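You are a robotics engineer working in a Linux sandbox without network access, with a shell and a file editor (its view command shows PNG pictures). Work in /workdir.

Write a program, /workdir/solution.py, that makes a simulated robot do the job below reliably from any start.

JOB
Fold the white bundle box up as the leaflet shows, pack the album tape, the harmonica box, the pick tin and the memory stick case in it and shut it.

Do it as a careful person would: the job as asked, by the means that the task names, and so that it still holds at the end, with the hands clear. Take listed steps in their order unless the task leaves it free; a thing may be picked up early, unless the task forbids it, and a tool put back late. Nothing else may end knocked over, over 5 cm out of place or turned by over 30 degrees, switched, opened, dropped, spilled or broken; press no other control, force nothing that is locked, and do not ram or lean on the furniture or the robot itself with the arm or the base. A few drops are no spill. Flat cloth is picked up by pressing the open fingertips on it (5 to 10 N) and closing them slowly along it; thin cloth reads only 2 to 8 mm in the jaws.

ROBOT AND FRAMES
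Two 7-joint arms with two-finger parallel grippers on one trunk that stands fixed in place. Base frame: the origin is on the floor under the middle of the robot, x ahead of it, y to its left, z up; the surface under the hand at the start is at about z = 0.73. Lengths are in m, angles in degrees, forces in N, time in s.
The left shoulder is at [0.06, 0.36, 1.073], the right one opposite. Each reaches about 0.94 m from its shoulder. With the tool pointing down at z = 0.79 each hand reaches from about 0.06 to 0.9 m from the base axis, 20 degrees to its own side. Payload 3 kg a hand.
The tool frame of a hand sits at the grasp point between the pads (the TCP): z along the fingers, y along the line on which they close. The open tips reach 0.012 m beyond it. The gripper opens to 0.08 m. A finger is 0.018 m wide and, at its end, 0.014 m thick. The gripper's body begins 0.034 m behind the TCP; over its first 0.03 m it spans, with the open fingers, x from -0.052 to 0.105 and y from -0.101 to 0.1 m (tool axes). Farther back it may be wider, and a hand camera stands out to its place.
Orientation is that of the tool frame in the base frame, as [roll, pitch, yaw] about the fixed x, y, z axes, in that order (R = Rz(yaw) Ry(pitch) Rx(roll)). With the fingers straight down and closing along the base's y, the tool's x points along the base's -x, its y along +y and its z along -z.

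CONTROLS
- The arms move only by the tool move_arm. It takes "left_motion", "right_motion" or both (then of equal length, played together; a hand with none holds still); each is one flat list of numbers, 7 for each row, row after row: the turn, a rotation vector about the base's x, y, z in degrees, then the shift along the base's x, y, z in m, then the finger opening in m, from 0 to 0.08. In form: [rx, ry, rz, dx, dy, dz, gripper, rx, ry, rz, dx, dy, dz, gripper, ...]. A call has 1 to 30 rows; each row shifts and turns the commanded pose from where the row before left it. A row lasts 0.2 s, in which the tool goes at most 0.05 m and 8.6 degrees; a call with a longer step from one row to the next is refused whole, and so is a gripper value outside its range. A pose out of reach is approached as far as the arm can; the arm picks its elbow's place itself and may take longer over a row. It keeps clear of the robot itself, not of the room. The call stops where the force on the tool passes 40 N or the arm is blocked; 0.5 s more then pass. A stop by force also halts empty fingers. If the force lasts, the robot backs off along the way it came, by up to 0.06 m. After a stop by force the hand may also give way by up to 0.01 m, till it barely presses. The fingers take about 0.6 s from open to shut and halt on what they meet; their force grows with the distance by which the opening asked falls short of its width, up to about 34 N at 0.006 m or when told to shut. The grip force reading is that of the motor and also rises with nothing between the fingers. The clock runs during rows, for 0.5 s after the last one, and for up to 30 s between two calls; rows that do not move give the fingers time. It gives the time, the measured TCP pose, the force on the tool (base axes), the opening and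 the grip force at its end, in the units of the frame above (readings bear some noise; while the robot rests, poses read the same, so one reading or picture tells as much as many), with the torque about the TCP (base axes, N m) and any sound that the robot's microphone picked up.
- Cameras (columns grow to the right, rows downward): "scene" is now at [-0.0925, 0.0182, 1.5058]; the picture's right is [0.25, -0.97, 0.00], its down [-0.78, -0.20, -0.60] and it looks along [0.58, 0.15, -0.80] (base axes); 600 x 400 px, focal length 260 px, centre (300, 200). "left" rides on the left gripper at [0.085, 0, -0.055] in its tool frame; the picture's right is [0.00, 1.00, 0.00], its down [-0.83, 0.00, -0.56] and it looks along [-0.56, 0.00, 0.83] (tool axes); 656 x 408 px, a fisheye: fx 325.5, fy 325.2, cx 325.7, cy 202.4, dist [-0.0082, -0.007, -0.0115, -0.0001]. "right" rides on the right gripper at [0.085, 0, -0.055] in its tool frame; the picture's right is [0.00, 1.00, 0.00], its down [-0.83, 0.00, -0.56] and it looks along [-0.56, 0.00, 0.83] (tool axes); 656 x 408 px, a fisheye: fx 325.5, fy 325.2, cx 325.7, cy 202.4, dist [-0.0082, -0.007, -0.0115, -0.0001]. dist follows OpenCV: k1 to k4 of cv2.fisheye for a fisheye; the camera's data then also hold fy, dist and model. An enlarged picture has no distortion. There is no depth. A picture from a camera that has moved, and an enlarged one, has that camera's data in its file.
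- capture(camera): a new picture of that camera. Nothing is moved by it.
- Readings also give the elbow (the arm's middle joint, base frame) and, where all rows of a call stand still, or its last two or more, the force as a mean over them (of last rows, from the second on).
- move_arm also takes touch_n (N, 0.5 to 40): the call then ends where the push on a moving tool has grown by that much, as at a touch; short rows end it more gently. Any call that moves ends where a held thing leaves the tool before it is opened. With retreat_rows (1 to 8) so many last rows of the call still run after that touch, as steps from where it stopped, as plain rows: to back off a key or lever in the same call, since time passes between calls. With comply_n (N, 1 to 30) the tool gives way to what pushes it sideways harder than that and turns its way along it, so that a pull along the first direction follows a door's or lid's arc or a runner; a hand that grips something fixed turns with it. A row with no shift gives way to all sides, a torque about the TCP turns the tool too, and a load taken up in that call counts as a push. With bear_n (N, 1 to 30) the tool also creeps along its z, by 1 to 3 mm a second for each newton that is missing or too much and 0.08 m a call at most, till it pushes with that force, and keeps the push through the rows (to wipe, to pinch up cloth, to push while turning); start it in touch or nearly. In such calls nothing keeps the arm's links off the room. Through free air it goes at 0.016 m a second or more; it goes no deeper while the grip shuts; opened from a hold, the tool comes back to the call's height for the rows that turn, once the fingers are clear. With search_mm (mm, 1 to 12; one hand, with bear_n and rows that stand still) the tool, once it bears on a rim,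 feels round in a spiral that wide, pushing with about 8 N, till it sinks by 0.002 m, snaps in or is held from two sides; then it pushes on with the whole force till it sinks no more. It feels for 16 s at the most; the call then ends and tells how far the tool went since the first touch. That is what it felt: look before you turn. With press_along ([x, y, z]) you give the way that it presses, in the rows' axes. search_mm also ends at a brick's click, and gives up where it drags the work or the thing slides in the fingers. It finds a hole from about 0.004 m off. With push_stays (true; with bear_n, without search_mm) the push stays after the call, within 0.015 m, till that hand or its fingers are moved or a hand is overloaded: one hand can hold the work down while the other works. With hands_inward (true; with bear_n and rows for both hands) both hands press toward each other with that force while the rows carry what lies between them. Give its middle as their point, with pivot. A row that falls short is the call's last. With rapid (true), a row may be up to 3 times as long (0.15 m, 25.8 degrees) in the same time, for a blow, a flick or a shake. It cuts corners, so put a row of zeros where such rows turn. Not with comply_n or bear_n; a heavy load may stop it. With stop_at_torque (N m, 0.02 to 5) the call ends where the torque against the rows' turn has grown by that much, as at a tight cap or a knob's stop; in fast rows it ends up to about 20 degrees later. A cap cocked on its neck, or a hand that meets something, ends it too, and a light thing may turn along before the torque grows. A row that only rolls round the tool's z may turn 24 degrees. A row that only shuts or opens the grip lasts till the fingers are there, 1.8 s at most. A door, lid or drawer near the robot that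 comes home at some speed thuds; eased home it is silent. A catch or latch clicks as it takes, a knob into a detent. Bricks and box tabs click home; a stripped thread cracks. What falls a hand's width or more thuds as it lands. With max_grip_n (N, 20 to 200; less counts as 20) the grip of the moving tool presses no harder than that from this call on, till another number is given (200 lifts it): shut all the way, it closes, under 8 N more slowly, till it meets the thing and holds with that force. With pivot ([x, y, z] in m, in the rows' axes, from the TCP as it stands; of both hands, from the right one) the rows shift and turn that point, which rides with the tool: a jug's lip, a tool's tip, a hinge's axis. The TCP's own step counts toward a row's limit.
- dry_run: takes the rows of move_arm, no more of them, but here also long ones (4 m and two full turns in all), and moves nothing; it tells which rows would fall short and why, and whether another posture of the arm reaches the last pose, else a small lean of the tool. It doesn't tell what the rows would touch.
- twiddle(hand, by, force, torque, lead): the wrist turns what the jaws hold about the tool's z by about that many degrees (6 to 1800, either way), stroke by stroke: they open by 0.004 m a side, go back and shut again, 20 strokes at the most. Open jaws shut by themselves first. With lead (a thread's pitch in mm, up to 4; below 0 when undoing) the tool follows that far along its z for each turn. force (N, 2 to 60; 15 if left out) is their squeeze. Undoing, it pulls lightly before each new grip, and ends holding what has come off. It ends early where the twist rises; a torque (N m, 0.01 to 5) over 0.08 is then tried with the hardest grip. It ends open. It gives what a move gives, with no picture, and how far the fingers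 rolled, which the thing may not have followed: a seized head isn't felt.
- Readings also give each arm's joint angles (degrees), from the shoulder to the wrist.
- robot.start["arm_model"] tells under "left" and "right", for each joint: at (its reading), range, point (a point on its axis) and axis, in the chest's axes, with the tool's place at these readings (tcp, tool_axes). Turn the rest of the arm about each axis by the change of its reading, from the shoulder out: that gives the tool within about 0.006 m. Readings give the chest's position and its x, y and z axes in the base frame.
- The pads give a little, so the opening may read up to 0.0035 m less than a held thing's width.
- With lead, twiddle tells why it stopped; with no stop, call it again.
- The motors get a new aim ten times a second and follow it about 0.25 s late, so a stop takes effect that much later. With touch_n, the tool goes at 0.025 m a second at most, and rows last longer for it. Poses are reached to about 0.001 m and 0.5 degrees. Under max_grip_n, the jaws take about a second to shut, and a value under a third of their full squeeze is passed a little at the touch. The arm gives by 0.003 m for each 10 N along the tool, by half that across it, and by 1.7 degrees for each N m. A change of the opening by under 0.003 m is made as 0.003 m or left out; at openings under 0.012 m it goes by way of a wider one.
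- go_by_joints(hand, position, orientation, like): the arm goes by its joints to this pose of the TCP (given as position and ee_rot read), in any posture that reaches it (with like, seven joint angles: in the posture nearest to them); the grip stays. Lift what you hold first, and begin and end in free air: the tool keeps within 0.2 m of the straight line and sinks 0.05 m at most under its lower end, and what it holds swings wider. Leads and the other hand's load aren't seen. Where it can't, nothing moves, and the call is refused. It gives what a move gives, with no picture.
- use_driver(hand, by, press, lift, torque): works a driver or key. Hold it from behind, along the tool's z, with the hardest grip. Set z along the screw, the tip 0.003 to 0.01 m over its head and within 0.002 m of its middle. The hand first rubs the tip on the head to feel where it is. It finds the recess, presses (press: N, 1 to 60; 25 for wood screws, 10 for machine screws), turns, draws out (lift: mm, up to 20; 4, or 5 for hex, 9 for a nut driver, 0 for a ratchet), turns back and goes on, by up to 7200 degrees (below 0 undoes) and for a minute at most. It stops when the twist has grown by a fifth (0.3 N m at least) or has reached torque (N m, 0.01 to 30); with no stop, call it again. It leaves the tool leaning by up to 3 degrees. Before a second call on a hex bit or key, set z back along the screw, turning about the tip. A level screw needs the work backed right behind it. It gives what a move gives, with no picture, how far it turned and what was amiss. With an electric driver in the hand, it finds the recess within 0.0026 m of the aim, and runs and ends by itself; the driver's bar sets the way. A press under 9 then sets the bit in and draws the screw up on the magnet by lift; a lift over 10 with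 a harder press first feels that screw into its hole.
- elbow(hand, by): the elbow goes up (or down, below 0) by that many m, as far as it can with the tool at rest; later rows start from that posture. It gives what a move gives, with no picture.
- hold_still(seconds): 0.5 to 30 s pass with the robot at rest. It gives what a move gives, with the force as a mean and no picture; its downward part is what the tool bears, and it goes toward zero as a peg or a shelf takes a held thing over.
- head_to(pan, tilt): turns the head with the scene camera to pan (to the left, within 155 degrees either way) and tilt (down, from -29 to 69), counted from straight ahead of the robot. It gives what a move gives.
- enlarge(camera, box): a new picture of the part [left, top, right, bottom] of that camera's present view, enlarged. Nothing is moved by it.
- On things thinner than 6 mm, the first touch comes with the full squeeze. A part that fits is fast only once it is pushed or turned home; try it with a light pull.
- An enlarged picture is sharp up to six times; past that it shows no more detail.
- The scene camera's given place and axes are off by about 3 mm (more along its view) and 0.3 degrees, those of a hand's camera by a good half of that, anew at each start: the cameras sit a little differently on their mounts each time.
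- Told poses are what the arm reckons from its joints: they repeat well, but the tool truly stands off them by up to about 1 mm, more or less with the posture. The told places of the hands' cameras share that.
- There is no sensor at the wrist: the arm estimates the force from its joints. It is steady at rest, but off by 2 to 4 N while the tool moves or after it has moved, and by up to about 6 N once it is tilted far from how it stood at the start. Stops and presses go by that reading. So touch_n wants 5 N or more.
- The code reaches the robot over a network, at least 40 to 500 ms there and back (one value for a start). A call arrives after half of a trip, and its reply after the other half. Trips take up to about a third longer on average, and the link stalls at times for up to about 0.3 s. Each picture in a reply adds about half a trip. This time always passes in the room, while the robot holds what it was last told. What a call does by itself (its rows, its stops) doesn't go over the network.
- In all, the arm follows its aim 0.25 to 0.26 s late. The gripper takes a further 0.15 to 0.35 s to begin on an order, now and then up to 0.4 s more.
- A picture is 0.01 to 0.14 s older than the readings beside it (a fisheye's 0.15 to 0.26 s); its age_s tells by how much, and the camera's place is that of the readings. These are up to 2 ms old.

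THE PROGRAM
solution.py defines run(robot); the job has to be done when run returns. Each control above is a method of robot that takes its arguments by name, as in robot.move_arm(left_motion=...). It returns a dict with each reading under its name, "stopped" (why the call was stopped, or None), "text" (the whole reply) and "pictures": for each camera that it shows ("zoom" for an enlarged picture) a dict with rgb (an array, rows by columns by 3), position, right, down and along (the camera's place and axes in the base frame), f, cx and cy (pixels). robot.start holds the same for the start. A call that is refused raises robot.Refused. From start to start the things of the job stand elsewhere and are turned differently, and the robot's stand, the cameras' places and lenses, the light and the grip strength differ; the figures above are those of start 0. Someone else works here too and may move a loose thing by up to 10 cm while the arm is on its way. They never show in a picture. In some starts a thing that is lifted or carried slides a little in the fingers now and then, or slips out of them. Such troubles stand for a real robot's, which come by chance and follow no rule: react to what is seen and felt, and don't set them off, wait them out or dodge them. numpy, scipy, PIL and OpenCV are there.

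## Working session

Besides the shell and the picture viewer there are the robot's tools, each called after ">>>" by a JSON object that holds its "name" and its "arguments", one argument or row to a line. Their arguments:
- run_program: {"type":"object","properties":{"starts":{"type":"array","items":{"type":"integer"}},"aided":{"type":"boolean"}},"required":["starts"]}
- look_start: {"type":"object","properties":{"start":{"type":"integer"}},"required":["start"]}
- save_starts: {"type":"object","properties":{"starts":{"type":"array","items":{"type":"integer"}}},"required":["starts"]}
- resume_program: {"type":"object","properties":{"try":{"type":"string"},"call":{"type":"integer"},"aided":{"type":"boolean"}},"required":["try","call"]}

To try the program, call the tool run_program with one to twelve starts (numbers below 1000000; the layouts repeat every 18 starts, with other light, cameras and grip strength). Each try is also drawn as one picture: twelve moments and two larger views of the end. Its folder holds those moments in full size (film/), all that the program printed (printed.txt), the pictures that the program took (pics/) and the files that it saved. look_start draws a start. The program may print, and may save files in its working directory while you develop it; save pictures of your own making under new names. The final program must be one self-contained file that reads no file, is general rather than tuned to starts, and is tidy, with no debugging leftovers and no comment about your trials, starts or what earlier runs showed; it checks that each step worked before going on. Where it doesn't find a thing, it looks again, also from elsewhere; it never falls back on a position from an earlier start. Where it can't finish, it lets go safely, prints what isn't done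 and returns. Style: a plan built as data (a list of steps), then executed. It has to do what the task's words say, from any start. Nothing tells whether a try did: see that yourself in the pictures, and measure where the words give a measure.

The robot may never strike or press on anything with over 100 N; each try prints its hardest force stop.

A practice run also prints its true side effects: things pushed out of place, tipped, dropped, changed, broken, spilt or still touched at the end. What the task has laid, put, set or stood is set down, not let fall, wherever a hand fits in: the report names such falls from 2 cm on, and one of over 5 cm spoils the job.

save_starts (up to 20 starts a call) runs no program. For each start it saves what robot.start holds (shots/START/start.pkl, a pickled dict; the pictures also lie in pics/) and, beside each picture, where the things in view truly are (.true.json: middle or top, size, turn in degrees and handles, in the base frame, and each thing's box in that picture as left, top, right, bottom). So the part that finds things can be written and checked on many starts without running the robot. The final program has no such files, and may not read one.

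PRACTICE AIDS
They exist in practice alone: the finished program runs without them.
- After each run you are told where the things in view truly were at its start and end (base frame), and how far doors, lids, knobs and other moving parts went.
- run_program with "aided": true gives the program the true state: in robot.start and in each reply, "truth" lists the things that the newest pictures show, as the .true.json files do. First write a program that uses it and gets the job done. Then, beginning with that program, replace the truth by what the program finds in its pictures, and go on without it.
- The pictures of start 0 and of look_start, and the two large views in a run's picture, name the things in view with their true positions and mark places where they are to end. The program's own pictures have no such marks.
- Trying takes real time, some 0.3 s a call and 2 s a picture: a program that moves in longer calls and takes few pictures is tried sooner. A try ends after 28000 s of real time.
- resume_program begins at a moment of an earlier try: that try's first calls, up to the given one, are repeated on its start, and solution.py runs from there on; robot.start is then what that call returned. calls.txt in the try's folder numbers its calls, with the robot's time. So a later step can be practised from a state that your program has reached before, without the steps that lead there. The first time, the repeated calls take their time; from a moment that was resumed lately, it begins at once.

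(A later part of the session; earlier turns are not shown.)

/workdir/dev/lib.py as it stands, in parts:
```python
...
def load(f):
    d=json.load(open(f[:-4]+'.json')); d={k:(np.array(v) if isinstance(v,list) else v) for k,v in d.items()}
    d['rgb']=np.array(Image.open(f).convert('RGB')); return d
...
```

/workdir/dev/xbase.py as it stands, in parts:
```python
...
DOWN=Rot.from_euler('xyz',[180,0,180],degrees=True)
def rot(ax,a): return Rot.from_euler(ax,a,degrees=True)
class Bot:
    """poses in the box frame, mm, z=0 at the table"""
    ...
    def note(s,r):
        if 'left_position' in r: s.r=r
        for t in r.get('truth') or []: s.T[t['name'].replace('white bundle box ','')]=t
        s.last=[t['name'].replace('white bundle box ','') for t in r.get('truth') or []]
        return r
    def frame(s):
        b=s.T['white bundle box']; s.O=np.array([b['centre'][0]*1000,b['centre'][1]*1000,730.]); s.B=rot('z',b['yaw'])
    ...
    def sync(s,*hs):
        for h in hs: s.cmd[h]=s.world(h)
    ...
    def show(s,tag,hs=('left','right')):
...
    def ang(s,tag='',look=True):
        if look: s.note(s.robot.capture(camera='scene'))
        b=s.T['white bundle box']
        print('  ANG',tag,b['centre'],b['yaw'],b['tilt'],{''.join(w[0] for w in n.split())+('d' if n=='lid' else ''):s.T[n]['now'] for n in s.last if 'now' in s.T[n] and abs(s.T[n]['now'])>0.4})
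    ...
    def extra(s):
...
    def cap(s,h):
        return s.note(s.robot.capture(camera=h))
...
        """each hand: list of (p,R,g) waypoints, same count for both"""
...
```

```bash
cd /workdir; ls; ls dev; cat dev/xbase.py; cat dev/mk.sh; cat dev/sheet.py; cat dev/lib.py
```

```text
dev
pics
runs
shots
solution.py
start0
geo0.py
lib.py
mk.sh
sheet.py
xbase.py
import numpy as np, pickle, time
from scipy.spatial.transform import Rotation as Rot, Slerp
np.set_printoptions(precision=1,suppress=True,linewidth=200)
DOWN=Rot.from_euler('xyz',[180,0,180],degrees=True)
def rot(ax,a): return Rot.from_euler(ax,a,degrees=True)
class Bot:
    """poses in the box frame, mm, z=0 at the table"""
    def __init__(s,robot):
        s.robot=robot; s.r=robot.start; s.T={}; s.note(s.r)
        s.g={h:s.r[h+'_opening']*1000 for h in ('left','right')}
        s.O=np.array([0,0,730.]); s.B=rot('z',0)
        s.cmd={h:s.world(h) for h in s.g}
    def note(s,r):
        if 'left_position' in r: s.r=r
        for t in r.get('truth') or []: s.T[t['name'].replace('white bundle box ','')]=t
        s.last=[t['name'].replace('white bundle box ','') for t in r.get('truth') or []]
        return r
    def frame(s):
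        b=s.T['white bundle box']; s.O=np.array([b['centre'][0]*1000,b['centre'][1]*1000,730.]); s.B=rot('z',b['yaw'])
    def world(s,h): return np.array(s.r[h+'_position'])*1000,Rot.from_euler('xyz',s.r[h+'_ee_rot'],degrees=True)
    def pose(s,h):
        p,R=s.world(h); return s.B.inv().apply(p-s.O),s.B.inv()*R
    def aim(s,h):
        p,R=s.cmd[h]; return s.B.inv().apply(p-s.O),s.B.inv()*R
    def sync(s,*hs):
        for h in hs: s.cmd[h]=s.world(h)
    def force(s,h): return s.B.inv().apply(s.r[h+'_force'])
    def show(s,tag,hs=('left','right')):
        print(tag,'t',s.r['t'],*[f"{h[0]} p{s.pose(h)[0]} f{s.force(h)} g{s.r[h+'_opening']*1000:.1f}" for h in hs],(s.r['stopped'] or '')[:20],s.r.get('sound',''))
    def ang(s,tag='',look=True):
        if look: s.note(s.robot.capture(camera='scene'))
        b=s.T['white bundle box']
        print('  ANG',tag,b['centre'],b['yaw'],b['tilt'],{''.join(w[0] for w in n.split())+('d' if n=='lid' else ''):s.T[n]['now'] for n in s.last if 'now' in s.T[n] and abs(s.T[n]['now'])>0.4})
    def zoom(s,p=(0,0,20),half=200):
        c=s.robot.start['pictures'].get('scene') or s.robot.capture(camera='scene')['pictures']['scene']
        q=(s.O+s.B.apply(p))/1000-c['position']; z=q@c['along']
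        x,y=c['cx']+c['f']*(q@c['right'])/z,c['cy']+c['f']*(q@c['down'])/z; w=c['f']*half/1000/z
        return s.note(s.robot.enlarge(camera='scene',box=[int(x-w),int(y-w*2/3),int(x+w),int(y+w*2/3)]))
    def extra(s):
        return ' | '.join(l for l in s.r['text'].split('\n') if not l.startswith(('t:','left_','right_','chest','head pan','left joints allow','right joints allow')))[:400]
    def cap(s,h):
        return s.note(s.robot.capture(camera=h))
    def go(s,left=None,right=None,v=30,w=8,hold=0,soft=False,**kw):
        """each hand: list of (p,R,g) waypoints, same count for both"""
        P={h:([x] if isinstance(x,tuple) else list(x)) for h,x in (('left',left),('right',right)) if x is not None}
        cur={h:s.aim(h) for h in P}; rows={h:[] for h in P}
        for k in range(max(len(x) for x in P.values())):
            seg={};n=1
            for h in P:
                p,R,g=P[h][min(k,len(P[h])-1)]
                p=cur[h][0] if p is None else np.array(p,float); R=cur[h][1] if R is None else R; g=s.g[h] if g is None else g
                d=s.B.apply(p-cur[h][0]); rv=s.B.apply((R*cur[h][1].inv()).as_rotvec(degrees=True))
                n=max(n,int(np.ceil(np.linalg.norm(d)/v)),int(np.ceil(np.linalg.norm(rv)/w)))
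                seg[h]=(rv,d,g); cur[h]=(p,R); s.g[h]=g
            for h in P:
                rv,d,g=seg[h]; rows[h]+=[list(rv/n)+list(d/n/1000)+[g/1000]]*n
        for h in P: rows[h]+=[[0]*6+[s.g[h]/1000]]*hold
        N=len(rows[h]); m=-(-N//30); 
        for c in np.array_split(np.arange(N),m):
            s.note(s.robot.move_arm(**{h+'_motion':[float(x) for i in c for x in rows[h][i]] for h in P},**kw))
            if s.r['stopped']:
                if 'touch_n' not in kw and not soft: print('STOP',s.r['stopped'][:90]); s.sync('left','right'); s.show('stop'); s.ang('stop'); raise SystemExit
                s.sync(*P); return s.r
        for h in P:
            s.cmd[h]=(s.O+s.B.apply(cur[h][0]),s.B*cur[h][1])
            e=np.linalg.norm(s.cmd[h][0]-s.world(h)[0])
            if e>18: print('SHORT',h,round(e,1),s.extra()); s.sync(h)
        return s.r
#!/bin/bash
cd /workdir; cat dev/xbase.py - > solution.py
import sys,glob
from PIL import Image,ImageDraw
# usage: sheet.py run cols [pattern] [scale] [first] [last]
run=sorted(glob.glob(f'/workdir/runs/*{sys.argv[1]}_*'))[-1] if sys.argv[1]!='last' else sorted(glob.glob('/workdir/runs/*'))[-1]
cols=int(sys.argv[2]); pat=sys.argv[3] if len(sys.argv)>3 else 'zoom'; sc=float(sys.argv[4]) if len(sys.argv)>4 else 1
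fs=[f for f in sorted(glob.glob(run+'/pics/*.png')) if any(p in f.split('/')[-1] for p in pat.split(',')) and '/000_' not in f]
if len(sys.argv)>5: fs=fs[int(sys.argv[5]):int(sys.argv[6]) if len(sys.argv)>6 else None]
if not fs: Image.new("RGB",(20,20)).save("/tmp/a.png"); sys.exit("no pictures")
w,h=int(600*sc),int(400*sc)
W=Image.new('RGB',(w*cols,h*(-(-len(fs)//cols))))
for i,f in enumerate(fs):
    im=Image.open(f).convert('RGB').resize((w,h),Image.LANCZOS); ImageDraw.Draw(im).text((3,3),f.split('/')[-1][:-4],fill=(255,255,0)); W.paste(im,((i%cols)*w,(i//cols)*h))
W.save('/tmp/a.png'); print(run,len(fs))
import json,numpy as np,cv2
from PIL import Image
def load(f):
    d=json.load(open(f[:-4]+'.json')); d={k:(np.array(v) if isinstance(v,list) else v) for k,v in d.items()}
    d['rgb']=np.array(Image.open(f).convert('RGB')); return d
def project(pic,P):
    Q=(np.asarray(P)-pic['position'])@np.array([pic['right'],pic['down'],pic['along']]).T
    x,y,z=Q[...,0],Q[...,1],Q[...,2]
    if pic.get('model')=='fisheye':
        r=np.hypot(x,y)+1e-12; t=np.arctan2(r,z); k=pic['dist']
        td=t*(1+k[0]*t**2+k[1]*t**4+k[2]*t**6+k[3]*t**8)
        return np.stack([pic['cx']+pic['f']*td*x/r,pic['cy']+pic['fy']*td*y/r],-1)
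    return np.stack([pic['cx']+pic['f']*x/z,pic['cy']+pic.get('fy',pic['f'])*y/z],-1)
```

View /workdir/start0/pics/000_scene.png

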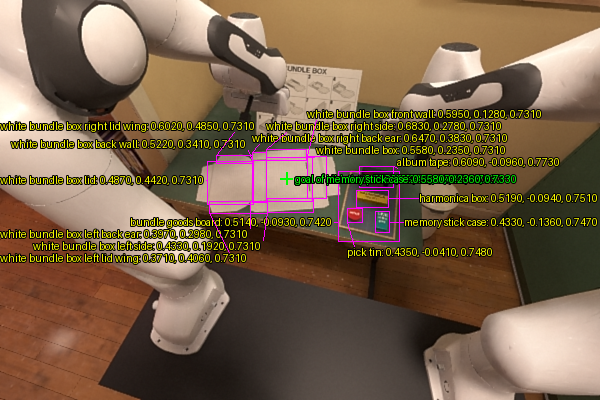

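```bash
cd /workdir; sed -n '/^def run/,$p' solution.py; ls runs; ls runs/002*/pics runs/003*/pics | head -50; cat runs/019*/printed.txt | tail -30; python3 -c "
import json;d=json.load(open('shots/0/pics/000_scene.true.json'))
for t in (d if isinstance(d,list) else d.get('things',d)): print(t)"
```

```text
def run(robot):
    b=Bot(robot); b.frame()
    R0=rot('z',-90)*DOWN    # camera toward +v, tool y = +u
    H=rot('x',40)*rot('z',-90)*DOWN
    b.go(left=[((-185,120,200),R0,0),((-185,20,120),R0,0)],right=[((20,-150,200),rot('z',-90)*DOWN,80),((30,-20,120),H,80)])
    b.go(left=[((-185,20,25),R0,0)],right=[((30,-20,25),H,80)])
    b.go(right=[((30,-20,6),H,80)],v=2,hold=2); b.show('down')
    off=(0,13,12.5)
    def at(a,r,t=-2,z=0):
        R=rot('y',-t)*rot('x',-5)*R0
        a=np.radians(a); return (np.array([-106.5-r*np.cos(a),20,z+r*np.sin(a)+.5])-R.apply(off),R,0)
    def rep(t): b.show(t); b.cap('left'); b.ang(t,False)
    b.go(left=[at(0,60,z=5),at(0,60,z=.3)],v=2,hold=2); b.show('outer')
    b.go(left=[at(0,52,z=.3)],v=2); b.show('edge')
    U=[float(x) for x in b.B.apply([1,0,0])]
    b.note(robot.move_arm(left_motion=[0]*7*5,bear_n=8,press_along=U)); b.show('bear'); print(b.extra())
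    for k in range(4):
        b.note(robot.move_arm(left_motion=[0,0,0,0,0,0.002,0]*4,bear_n=8,press_along=U)); rep('lift'); print(b.extra())
    b.sync('left')
    b.go(left=[at(30,45,0),at(20,55,0),at(0,55,z=2)],v=3); rep('free')
    b.go(left=[at(0,44,z=2),at(10,39,5,2),at(30,33,15),at(60,30,25),at(90,33,30)],v=4,hold=2); rep('90')
    b.go(left=[at(60,35,25),at(30,35,25),at(20,60,25)],v=5,hold=2); rep('free')
    robot.hold_still(seconds=10); b.ang('wait')
    b.go(left=[at(20,45,25),at(30,35,25),at(60,35,25),at(90,35,30),at(125,40,35)],v=5,hold=2); rep('120')
    b.go(left=[at(90,35,30),at(60,35,25),at(30,35,25),at(20,60,25)],v=5,hold=2); rep('free')
    robot.hold_still(seconds=10); b.ang('wait')
002_start0
003_start0
004_start0
005_start0
006_start0
007_start0
008_start0
009_start0
010_start0
011_start0
012_start0
013_start0
014_start0
015_start0
016_start0
017_start0
018_start0
019_start0
runs/002_start0/pics:
000_left.json
000_left.png
000_right.json
000_right.png
000_scene.json
000_scene.png
002_scene.json
002_scene.png
003_zoom.json
003_zoom.png
004_zoom.json
004_zoom.png
005_zoom.json
005_zoom.png
006_zoom.json
006_zoom.png
007_zoom.json
007_zoom.png
008_zoom.json
008_zoom.png

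runs/003_start0/pics:
000_left.json
000_left.png
000_right.json
000_right.png
000_scene.json
000_scene.png
003_left.json
003_left.png
005_zoom.json
005_zoom.png
006_zoom.json
006_zoom.png
008_left.json
008_left.png
009_zoom.json
009_zoom.png
010_zoom.json
010_zoom.png
013_left.json
013_left.png
014_zoom.json
014_zoom.png
015_zoom.json
015_zoom.png
016_zoom.json
016_zoom.png
down t 8.7 l p[-186.    20.3   24.8] f[ 0.6 -0.8 -0.3] g0.0 r p[ 30.6 -20.4  17.5] f[-6.8 -2.5 19.9] g80.0  
outer t 11.4 l p[-179.6   21.5   13.9] f[ 0.6 -0.2  1.2] g0.0 r p[ 30.8 -20.3  17.5] f[-6.5 -2.3 19.7] g80.0  
edge t 13.0 l p[-171.8   21.6   13.6] f[ 0.5  0.2 -0.2] g0.0 r p[ 30.8 -20.3  17.5] f[-6.2 -2.3 19.5] g80.0  
bear t 14.7 l p[-166.9   21.7   14. ] f[-6.7  0.6  4.2] g0.0 r p[ 32.5 -20.4  17.5] f[-0.1 -0.5 17.7] g79.8  

lift t 16.3 l p[-165.7   22.1   20. ] f[-5.8  0.1 -2.1] g0.0 r p[ 33.2 -20.6  17.3] f[ 1.3 -0.1 17.6] g79.8  
  ANG lift [0.561, 0.236, 0.731] 19.0 0 {'ls': 6.6}

lift t 18.2 l p[-163.7   22.3   27.4] f[-6.4  0.4 -4. ] g0.0 r p[ 33.5 -20.6  17.3] f[ 2.4  0.2 17.2] g79.8  
  ANG lift [0.562, 0.236, 0.731] 18.0 0 {'ls': 15.6}

lift t 20.1 l p[-159.1   21.6   38. ] f[ 0.9  0.3 -1.3] g0.0 r p[ 33.6 -20.7  17.3] f[ 2.1 -0.3 17.7] g79.8  
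  ANG lift [0.562, 0.236, 0.731] 18.0 0 {'ls': 4.2}

lift t 22.0 l p[-147.    21.    45.6] f[ 0.9  0.5 -1.5] g0.0 r p[ 33.6 -20.7  17.3] f[ 2.3 -0.1 17.3] g79.8  
  ANG lift [0.562, 0.236, 0.731] 18.0 0 {'ls': 4.2}

free t 26.5 l p[-174.4   21.    16.2] f[ 0.8 -0.4 -1. ] g0.0 r p[ 33.6 -20.7  17.3] f[ 2.9  0.8 16.8] g79.8  
  ANG free [0.562, 0.236, 0.731] 18.0 0 {'ls': 4.2}
STOP stopped in row 7 (right hand): the force on the tool passed its limit at 40 N (the reading
stop t 28.9 l p[-163.5   22.1   19.4] f[ 0.9  1.1 -0.5] g0.0 r p[ 34.1 -20.8  17.7] f[ 0.8 -1.4 -0.4] g80.0 stopped in row 7 (ri 
  ANG stop [0.566, 0.237, 0.731] 18.0 0 {'ls': 6.7}
{'name': 'white bundle box', 'centre': [0.558, 0.235, 0.731], 'size': [0.213, 0.173, 0.003], 'yaw': 19.0, 'tilt': 0, 'foot_top_z': [0.73, 0.733], 'box': [266, 157, 312, 201]}
{'name': 'album tape', 'centre': [0.609, -0.096, 0.773], 'size': [0.109, 0.069, 0.017], 'yaw': -91.0, 'tilt': 90, 'foot_top_z': [0.739, 0.808], 'box': [359, 166, 393, 187]}
{'name': 'white bundle box inside', 'top': [0.558, 0.236, 0.733], 'size': [0.186, 0.136], 'yaw': 19.0}
{'name': 'harmonica box', 'centre': [0.519, -0.094, 0.751], 'size': [0.108, 0.034, 0.024], 'yaw': -91.0, 'tilt': 0, 'foot_top_z': [0.739, 0.763], 'box': [356, 190, 388, 207]}
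{'name': 'pick tin', 'centre': [0.435, -0.041, 0.748], 'size': [0.05, 0.05, 0.018], 'yaw': -91.0, 'tilt': 0, 'foot_top_z': [0.739, 0.757], 'box': [347, 208, 362, 222]}
{'name': 'memory stick case', 'centre': [0.433, -0.136, 0.747], 'size': [0.038, 0.07, 0.017], 'yaw': -91.0, 'tilt': 0, 'foot_top_z': [0.739, 0.756], 'box': [375, 211, 389, 232]}
{'name': 'bundle goods board', 'centre': [0.514, -0.093, 0.742], 'size': [0.19, 0.27, 0.025], 'yaw': -91.0, 'tilt': 0, 'foot_top_z': [0.73, 0.755], 'box': [338, 171, 399, 241]}
{'name': 'white bundle box back wall', 'centre': [0.522, 0.341, 0.731], 'moves': 'turns', 'axis': [0.95, 0.32, 0.0], 'pivot': [0.53, 0.317, 0.731], 'now': -0.0, 'shut_open': [90.0, 0.0], 'box': [252, 160, 266, 202]}
{'name': 'white bundle box right back ear', 'centre': [0.647, 0.383, 0.731], 'handles': [[0.636, 0.403, 0.731]], 'moves': 'turns', 'axis': [0.95, 0.32, 0.0], 'pivot': [0.657, 0.356, 0.731], 'now': 0.0, 'shut_open': [90.0, 0.0], 'box': [252, 152, 266, 160]}
{'name': 'white bundle box right side', 'centre': [0.683, 0.278, 0.731], 'moves': 'turns', 'axis': [0.32, -0.95, 0.0], 'pivot': [0.659, 0.269, 0.731], 'now': 0.0, 'shut_open': [90.0, 0.0], 'box': [266, 149, 306, 160]}
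{'name': 'white bundle box lid', 'centre': [0.487, 0.442, 0.731], 'moves': 'turns', 'axis': [0.95, 0.32, 0.0], 'pivot': [0.514, 0.365, 0.731], 'now': 0.0, 'shut_open': [90.0, 0.0], 'box': [207, 161, 253, 204]}
{'name': 'white bundle box left back ear', 'centre': [0.397, 0.298, 0.731], 'handles': [[0.4, 0.322, 0.731]], 'moves': 'turns', 'axis': [0.95, 0.32, 0.0], 'pivot': [0.406, 0.271, 0.731], 'now': 0.0, 'shut_open': [90.0, 0.0], 'box': [250, 201, 267, 213]}
{'name': 'white bundle box right lid wing', 'centre': [0.602, 0.485, 0.731], 'handles': [[0.612, 0.501, 0.731]], 'moves': 'turns', 'axis': [0.32, -0.95, 0.0], 'pivot': [0.584, 0.475, 0.731], 'now': 0.0, 'shut_open': [90.0, 0.0], 'box': [216, 155, 252, 163]}
{'name': 'white bundle box left side', 'centre': [0.433, 0.192, 0.731], 'moves': 'turns', 'axis': [-0.32, 0.95, 0.0], 'pivot': [0.457, 0.2, 0.731], 'now': 0.0, 'shut_open': [90.0, 0.0], 'box': [267, 198, 313, 212]}
{'name': 'white bundle box front wall', 'centre': [0.595, 0.128, 0.731], 'moves': 'turns', 'axis': [-0.95, -0.32, 0.0], 'pivot': [0.586, 0.153, 0.731], 'now': -0.0, 'shut_open': [90.0, 0.0], 'box': [307, 156, 326, 198]}
{'name': 'white bundle box left lid wing', 'centre': [0.371, 0.406, 0.731], 'handles': [[0.353, 0.412, 0.731]], 'moves': 'turns', 'axis': [-0.32, 0.95, 0.0], 'pivot': [0.391, 0.409, 0.731], 'now': 0.0, 'shut_open': [90.0, 0.0], 'box': [209, 201, 250, 213]}
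```

```bash
cd /workdir; python3 dev/sheet.py 002 3 zoom 1; cat dev/geo0.py | head -60
```

```text
/workdir/runs/002_start0 6
import json,pickle,numpy as np,collections
A=collections.defaultdict(list)
for i in range(18):
    T={}
    for c in ('scene','left','right'):
        for t in json.load(open(f'shots/{i}/pics/000_{c}.true.json'))['things']: T[t['name']]=t
    b=T['white bundle box']; c=np.array(b['centre'][:2])
    d=np.array(T['white bundle box lid']['centre'][:2])-c if 'white bundle box lid' in T else None
    if d is None: continue
    v=d/np.linalg.norm(d); u=np.array([v[1],-v[0]]); R=np.array([u,v])
    for n,t in T.items():
        for k in ('centre','pivot','top'):
            if k in t and 'white' in n: A[n[17:],k].append(R@(np.array(t[k][:2])-c))
        for h in t.get('handles',[]): A[n[17:],'handle'].append(R@(np.array(h[:2])-c))
    if 'box leaflet' in T: print(i,T['box leaflet']['centre'],T['box leaflet']['yaw'],b['centre'])
for k in sorted(A): print(k,len(A[k]),np.round(np.mean(A[k],0)*1000,1),np.round(np.std(A[k],0)*1000,1))
```

View /tmp/a.png

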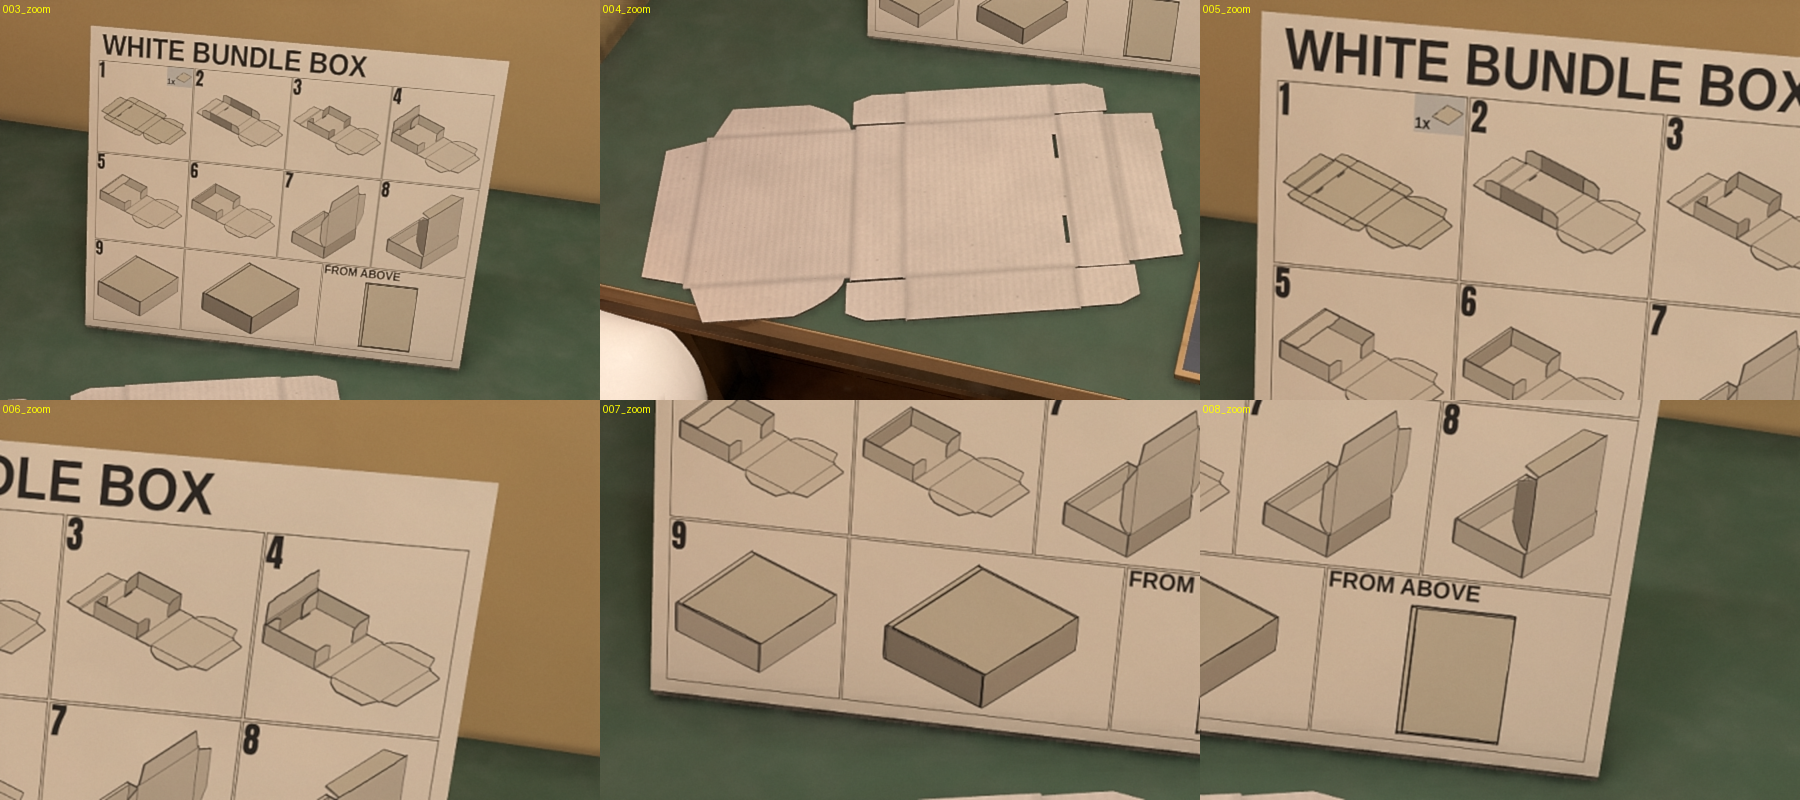

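```bash
cd /workdir; cat runs/019*/calls.txt | cut -c1-150 | head -30; dev/mk.sh <<'EOF'
def run(robot):
    b=Bot(robot); b.frame()
    R0=rot('z',-90)*DOWN    # camera toward +v, tool y = +u
    H=rot('x',40)*rot('z',-90)*DOWN
    b.go(left=[((-185,120,200),R0,0),((-185,20,120),R0,0)],right=[((20,-150,200),rot('z',-90)*DOWN,80),((30,-20,120),H,80)])
    b.go(left=[((-185,20,25),R0,0)],right=[((30,-20,25),H,80)])
    b.go(right=[((30,-20,6),H,80)],v=2,hold=2); b.show('down')
    off=(0,13,12.5)
    def at(a,r,t=-2,z=0,du=0):
        R=rot('y',-t)*rot('x',-5)*R0
        a=np.radians(a); return (np.array([du-106.5-r*np.cos(a),20,z+r*np.sin(a)+.5])-R.apply(off),R,0)
    def rep(t): b.show(t,('left',)); b.cap('left'); b.ang(t,False)
    b.go(left=[at(0,60,z=5),at(0,60,z=.3)],v=2,hold=2); b.show('outer')
    b.go(left=[at(0,52,z=.3)],v=2); b.show('edge')
    U=[float(x) for x in b.B.apply([1,0,0])]
    b.note(robot.move_arm(left_motion=[0]*7*5,bear_n=8,press_along=U)); b.show('bear'); print(b.extra())
    b.note(robot.move_arm(left_motion=[0,0,0,0,0,0.002,0]*7,bear_n=8,press_along=U)); rep('lift')
    b.sync('left')
    b.go(left=[at(10,56,0),at(0,56,0,z=.5)],v=3); rep('free')
    b.go(left=[at(0,50,0,z=.5)],v=3)
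    b.note(robot.move_arm(left_motion=[0]*7*5,bear_n=8,press_along=U)); b.show('bear'); print(b.extra())
    for k in range(5):
        b.note(robot.move_arm(left_motion=[0,0,0,0,0,0.002,0]*4,bear_n=7,press_along=U)); rep('lift')
    b.sync('left')
    b.go(left=[at(30,70,0)],v=4); rep('free')
EOF
```

```text
1 4.0 s move_arm
2 5.6 s move_arm
3 8.7 s move_arm
4 11.4 s move_arm
5 13.0 s move_arm
6 14.7 s move_arm
7 16.3 s move_arm
8 16.5 s capture
9 18.2 s move_arm
10 18.4 s capture
11 20.1 s move_arm
12 20.3 s capture
13 22.0 s move_arm
14 22.2 s capture
15 26.5 s move_arm
16 26.8 s capture
17 28.9 s move_arm
18 29.1 s capture
```

>>> {"name": "run_program", "arguments": {
  "starts": [0],
  "aided": true
}}

```text
start 0: the program ran to its end; ended at 37 s after 24 calls; force stops 0; side effects: bundle is still touched; picture: runs/020_start0/film.png
truly, at the start (base frame, m): white bundle box middle [0.558, 0.235, 0.731], turned 19.0 degrees; album tape middle [0.609, -0.096, 0.773], turned -91.0 degrees; white bundle box inside top [0.558, 0.236, 0.733], turned 19.0 degrees; harmonica box middle [0.519, -0.094, 0.751], turned -91.0 degrees; pick tin middle [0.435, -0.041, 0.748], turned -91.0 degrees; memory stick case middle [0.433, -0.136, 0.747], turned -91.0 degrees; bundle goods board middle [0.514, -0.093, 0.742], turned -91.0 degrees; white bundle box back wall middle [0.522, 0.341, 0.731], turned to -0.0 degrees (shut 90.0, open 0.0); white bundle box right back ear middle [0.647, 0.383, 0.731], turned to 0.0 degrees (shut 90.0, open 0.0); white bundle box right side middle [0.683, 0.278, 0.731], turned to 0.0 degrees (shut 90.0, open 0.0); white bundle box lid middle [0.487, 0.442, 0.731], turned to 0.0 degrees (shut 90.0, open 0.0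); white bundle box left back ear middle [0.397, 0.298, 0.731], turned to 0.0 degrees (shut 90.0, open 0.0); white bundle box right lid wing middle [0.602, 0.485, 0.731], turned to 0.0 degrees (shut 90.0, open 0.0); white bundle box left side middle [0.433, 0.192, 0.731], turned to 0.0 degrees (shut 90.0, open 0.0); white bundle box front wall middle [0.595, 0.128, 0.731], turned to -0.0 degrees (shut 90.0, open 0.0); white bundle box left lid wing middle [0.371, 0.406, 0.731], turned to 0.0 degrees (shut 90.0, open 0.0)
truly, at the end (base frame, m): white bundle box middle [0.562, 0.236, 0.731], turned 18.0 degrees; album tape middle [0.609, -0.096, 0.773], turned -91.0 degrees; white bundle box inside top [0.562, 0.238, 0.733], turned 18.0 degrees; harmonica box middle [0.519, -0.094, 0.751], turned -91.0 degrees; pick tin middle [0.435, -0.041, 0.748], turned -91.0 degrees; memory stick case middle [0.433, -0.136, 0.747], turned -91.0 degrees; white bundle box left side middle [0.437, 0.194, 0.731], turned to 0.0 degrees (shut 90.0, open 0.0); white bundle box front wall middle [0.598, 0.13, 0.731], turned to 0.0 degrees (shut 90.0, open 0.0); white bundle box right side middle [0.688, 0.278, 0.732], turned to 0.1 degrees (shut 90.0, open 0.0); white bundle box left back ear middle [0.402, 0.3, 0.732], turned to 0.0 degrees (shut 90.0, open 0.0); white bundle box wall top middle [0.607, 0.102, 0.732], turned to -0.0 degrees (shut 90.0, open 0.0); white bundle box back wall middle [0.527, 0.343, 0.731], turned to 0.0 degrees (shut 90.0, open 0.0); white bundle box right front ear middle [0.723, 0.171, 0.732], turned to 0.0 degrees (shut 90.0, open 0.0); white bundle box left front ear middle [0.473, 0.088, 0.732], turned to 0.0 degrees (shut 90.0, open 0.0); white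 bundle box inner wall middle [0.616, 0.075, 0.732], turned to -0.0 degrees (shut 90.0, open 0.0); white bundle box right back ear middle [0.652, 0.384, 0.732], turned to 0.1 degrees (shut 90.0, open 0.0)
truly, parts that move: white bundle box back wall turns from 90 (shut) to 0 (open) degrees: -0 at the start, -0 to -0 on the way, 0 at the end; white bundle box right back ear turns from 90 (shut) to 0 (open) degrees: 0 at the start, 0 to 0.1 on the way, 0.1 at the end; white bundle box right side turns from 90 (shut) to 0 (open) degrees: 0 at the start, 0 to 0.1 on the way, 0.1 at the end; white bundle box lid turns from 90 (shut) to 0 (open) degrees: 0 at the start, 0 to 0 on the way, 0 at the end; white bundle box left back ear turns from 90 (shut) to 0 (open) degrees: 0 at the start, 0 to 0 on the way, 0 at the end; white bundle box right lid wing turns from 90 (shut) to 0 (open) degrees: 0 at the start, 0 to 0 on the way, 0 at the end; white bundle box left side turns from 90 (shut) to 0 (open) degrees: 0 at the start, 0 to 13.3 on the way, 0 at the end; white bundle box front wall turns from 90 (shut) to 0 (open) degrees: -0 at the start, -0 to -0 on the way, 0 at the end
down t 9.4 l p[-185.7   20.7   25.1] f[1.7 0.  0.6] g0.0 r p[ 30.2 -20.1  17.5] f[-6.6 -3.5 20. ] g79.8  
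outer t 12.2 l p[-179.5   20.6   13.9] f[ 1.  -0.4  0.9] g0.0 r p[ 30.3 -20.1  17.5] f[-6.2 -3.3 19.9] g79.8  
edge t 13.7 l p[-171.7   21.    14.1] f[ 1.1 -0.5  0.6] g0.0 r p[ 30.3 -20.1  17.5] f[-6.5 -3.6 20.4] g79.8  
bear t 15.5 l p[-166.3   21.6   13.5] f[-6.  -0.2  1.5] g0.0 r p[ 32.8 -20.1  17.7] f[-0.3 -2.  18.7] g79.8  

lift t 17.6 l p[-163.5   22.    25.5] f[-5.8  1.7 -3.2] g0.0  
  ANG lift [0.562, 0.236, 0.731] 19.0 0 {'ls': 13.3}
free t 20.3 l p[-172.5   20.6   15.9] f[0.6 0.6 0.2] g0.0  
  ANG free [0.562, 0.236, 0.731] 19.0 0 {}
bear t 23.8 l p[-165.1   21.    15.4] f[-8.3  0.7  1.6] g0.0 r p[ 33.8 -20.3  17.6] f[ 2.4 -1.  17.5] g79.8  

lift t 25.3 l p[-164.7   21.1   22.9] f[-5.2 -0.2 -2.9] g0.0  
  ANG lift [0.562, 0.236, 0.731] 18.0 0 {'ls': 8.4}
lift t 27.2 l p[-157.8   20.4   32.1] f[ 0.4 -0.4 -1.7] g0.0  
  ANG lift [0.562, 0.236, 0.731] 18.0 0 {}
lift t 29.1 l p[-148.9   20.5   39.7] f[-0.2  0.5 -1.4] g0.0  
  ANG lift [0.562, 0.236, 0.731] 18.0 0 {}
lift t 31.0 l p[-139.4   20.2   47.7] f[-0.3  0.3 -0.5] g0.0  
  ANG lift [0.562, 0.236, 0.731] 18.0 0 {}
lift t 33.0 l p[-130.    20.1   55.6] f[-0.   0.5 -1.2] g0.0  
  ANG lift [0.562, 0.236, 0.731] 18.0 0 {}
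free t 36.7 l p[-180.8   21.2   47.7] f[ 0.7 -0.1  0. ] g0.0  
  ANG free [0.562, 0.236, 0.731] 18.0 0 {}
```

```bash
cd /workdir; python3 - <<'EOF'
import json,numpy as np
for i in range(18):
    T={}
    for c in ('scene','left','right'):
        for t in json.load(open(f'shots/{i}/pics/000_{c}.true.json'))['things']: T[t['name']]=t
    b=T['white bundle box']; g=T.get('bundle goods board',{}); l=T.get('box leaflet',{})
    print(i,b['centre'][:2],b['yaw'],'| board',g.get('centre',[0,0])[:2],g.get('yaw'),'| leaf',l.get('centre'),l.get('yaw'),l.get('size'),l.get('tilt'), [n for n in T if 'white' not in n and n not in('album tape','harmonica box','pick tin','memory stick case','bundle goods board','box leaflet')])
EOF
python3 - <<'EOF'
from PIL import Image
W=Image.new('RGB',(1800,1600))
for k,i in enumerate([1,2,3,4,5,6,7,8,9,12,15,17]):
    im=Image.open(f'/workdir/shots/{i}/pics/000_scene.png').crop((130,30,490,270)).resize((600,400),Image.LANCZOS); W.paste(im,((k%3)*600,(k//3)*400))
W.save('/tmp/a.png')
EOF
```

```text
0 [0.558, 0.235] 19.0 | board [0.514, -0.093] -91.0 | leaf None None None None []
1 [0.453, 0.217] 16.0 | board [0, 0] None | leaf [0.773, 0.246, 0.863] -92.0 [0.42, 0.193, 0.265] 0 []
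2 [0.523, 0.122] -2.0 | board [0.497, -0.276] -99.0 | leaf [0.817, 0.106, 0.863] -93.0 [0.42, 0.193, 0.265] 0 []
3 [0.45, 0.168] 13.0 | board [0.502, -0.173] -84.0 | leaf [0.81, 0.226, 0.863] -79.0 [0.42, 0.193, 0.265] 0 []
4 [0.462, 0.224] 17.0 | board [0, 0] None | leaf [0.741, 0.329, 0.863] -90.0 [0.42, 0.193, 0.265] 0 []
5 [0.489, 0.069] 6.0 | board [0.5, -0.258] 107.0 | leaf None None None None []
6 [0.495, 0.185] 13.0 | board [0.497, -0.151] -86.0 | leaf [0.824, 0.193, 0.863] -86.0 [0.42, 0.193, 0.265] 0 []
7 [0.458, 0.266] -11.0 | board [0.436, -0.098] -95.0 | leaf [0.748, 0.262, 0.863] -91.0 [0.42, 0.193, 0.265] 0 []
8 [0.561, 0.267] -2.0 | board [0.56, -0.08] -173.0 | leaf None None None None []
9 [0.534, 0.239] 20.0 | board [0.538, -0.098] -95.0 | leaf [0.854, 0.328, 0.863] -86.0 [0.42, 0.193, 0.265] 0 []
10 [0.561, 0.186] 27.0 | board [0.594, -0.125] -74.0 | leaf None None None None []
11 [0.545, 0.122] 13.0 | board [0.528, -0.209] -105.0 | leaf [0.853, 0.147, 0.863] -91.0 [0.42, 0.193, 0.265] 0 []
12 [0.576, 0.251] 30.0 | board [0.543, -0.131] -174.0 | leaf None None None None []
13 [0.508, 0.153] 32.0 | board [0.511, -0.224] -92.0 | leaf [0.804, 0.138, 0.863] -90.0 [0.42, 0.193, 0.265] 0 []
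14 [0.514, 0.218] 2.0 | board [0.545, -0.202] -87.0 | leaf [0.828, 0.206, 0.863] -93.0 [0.42, 0.193, 0.265] 0 []
15 [0.521, 0.223] 8.0 | board [0.452, -0.122] -180.0 | leaf [0.803, 0.289, 0.863] -94.0 [0.42, 0.193, 0.265] 0 []
16 [0.446, 0.137] -15.0 | board [0.478, -0.2] -87.0 | leaf [0.827, 0.139, 0.863] -87.0 [0.42, 0.193, 0.265] 0 []
17 [0.559, 0.189] 19.0 | board [0, 0] None | leaf None None None None []
```

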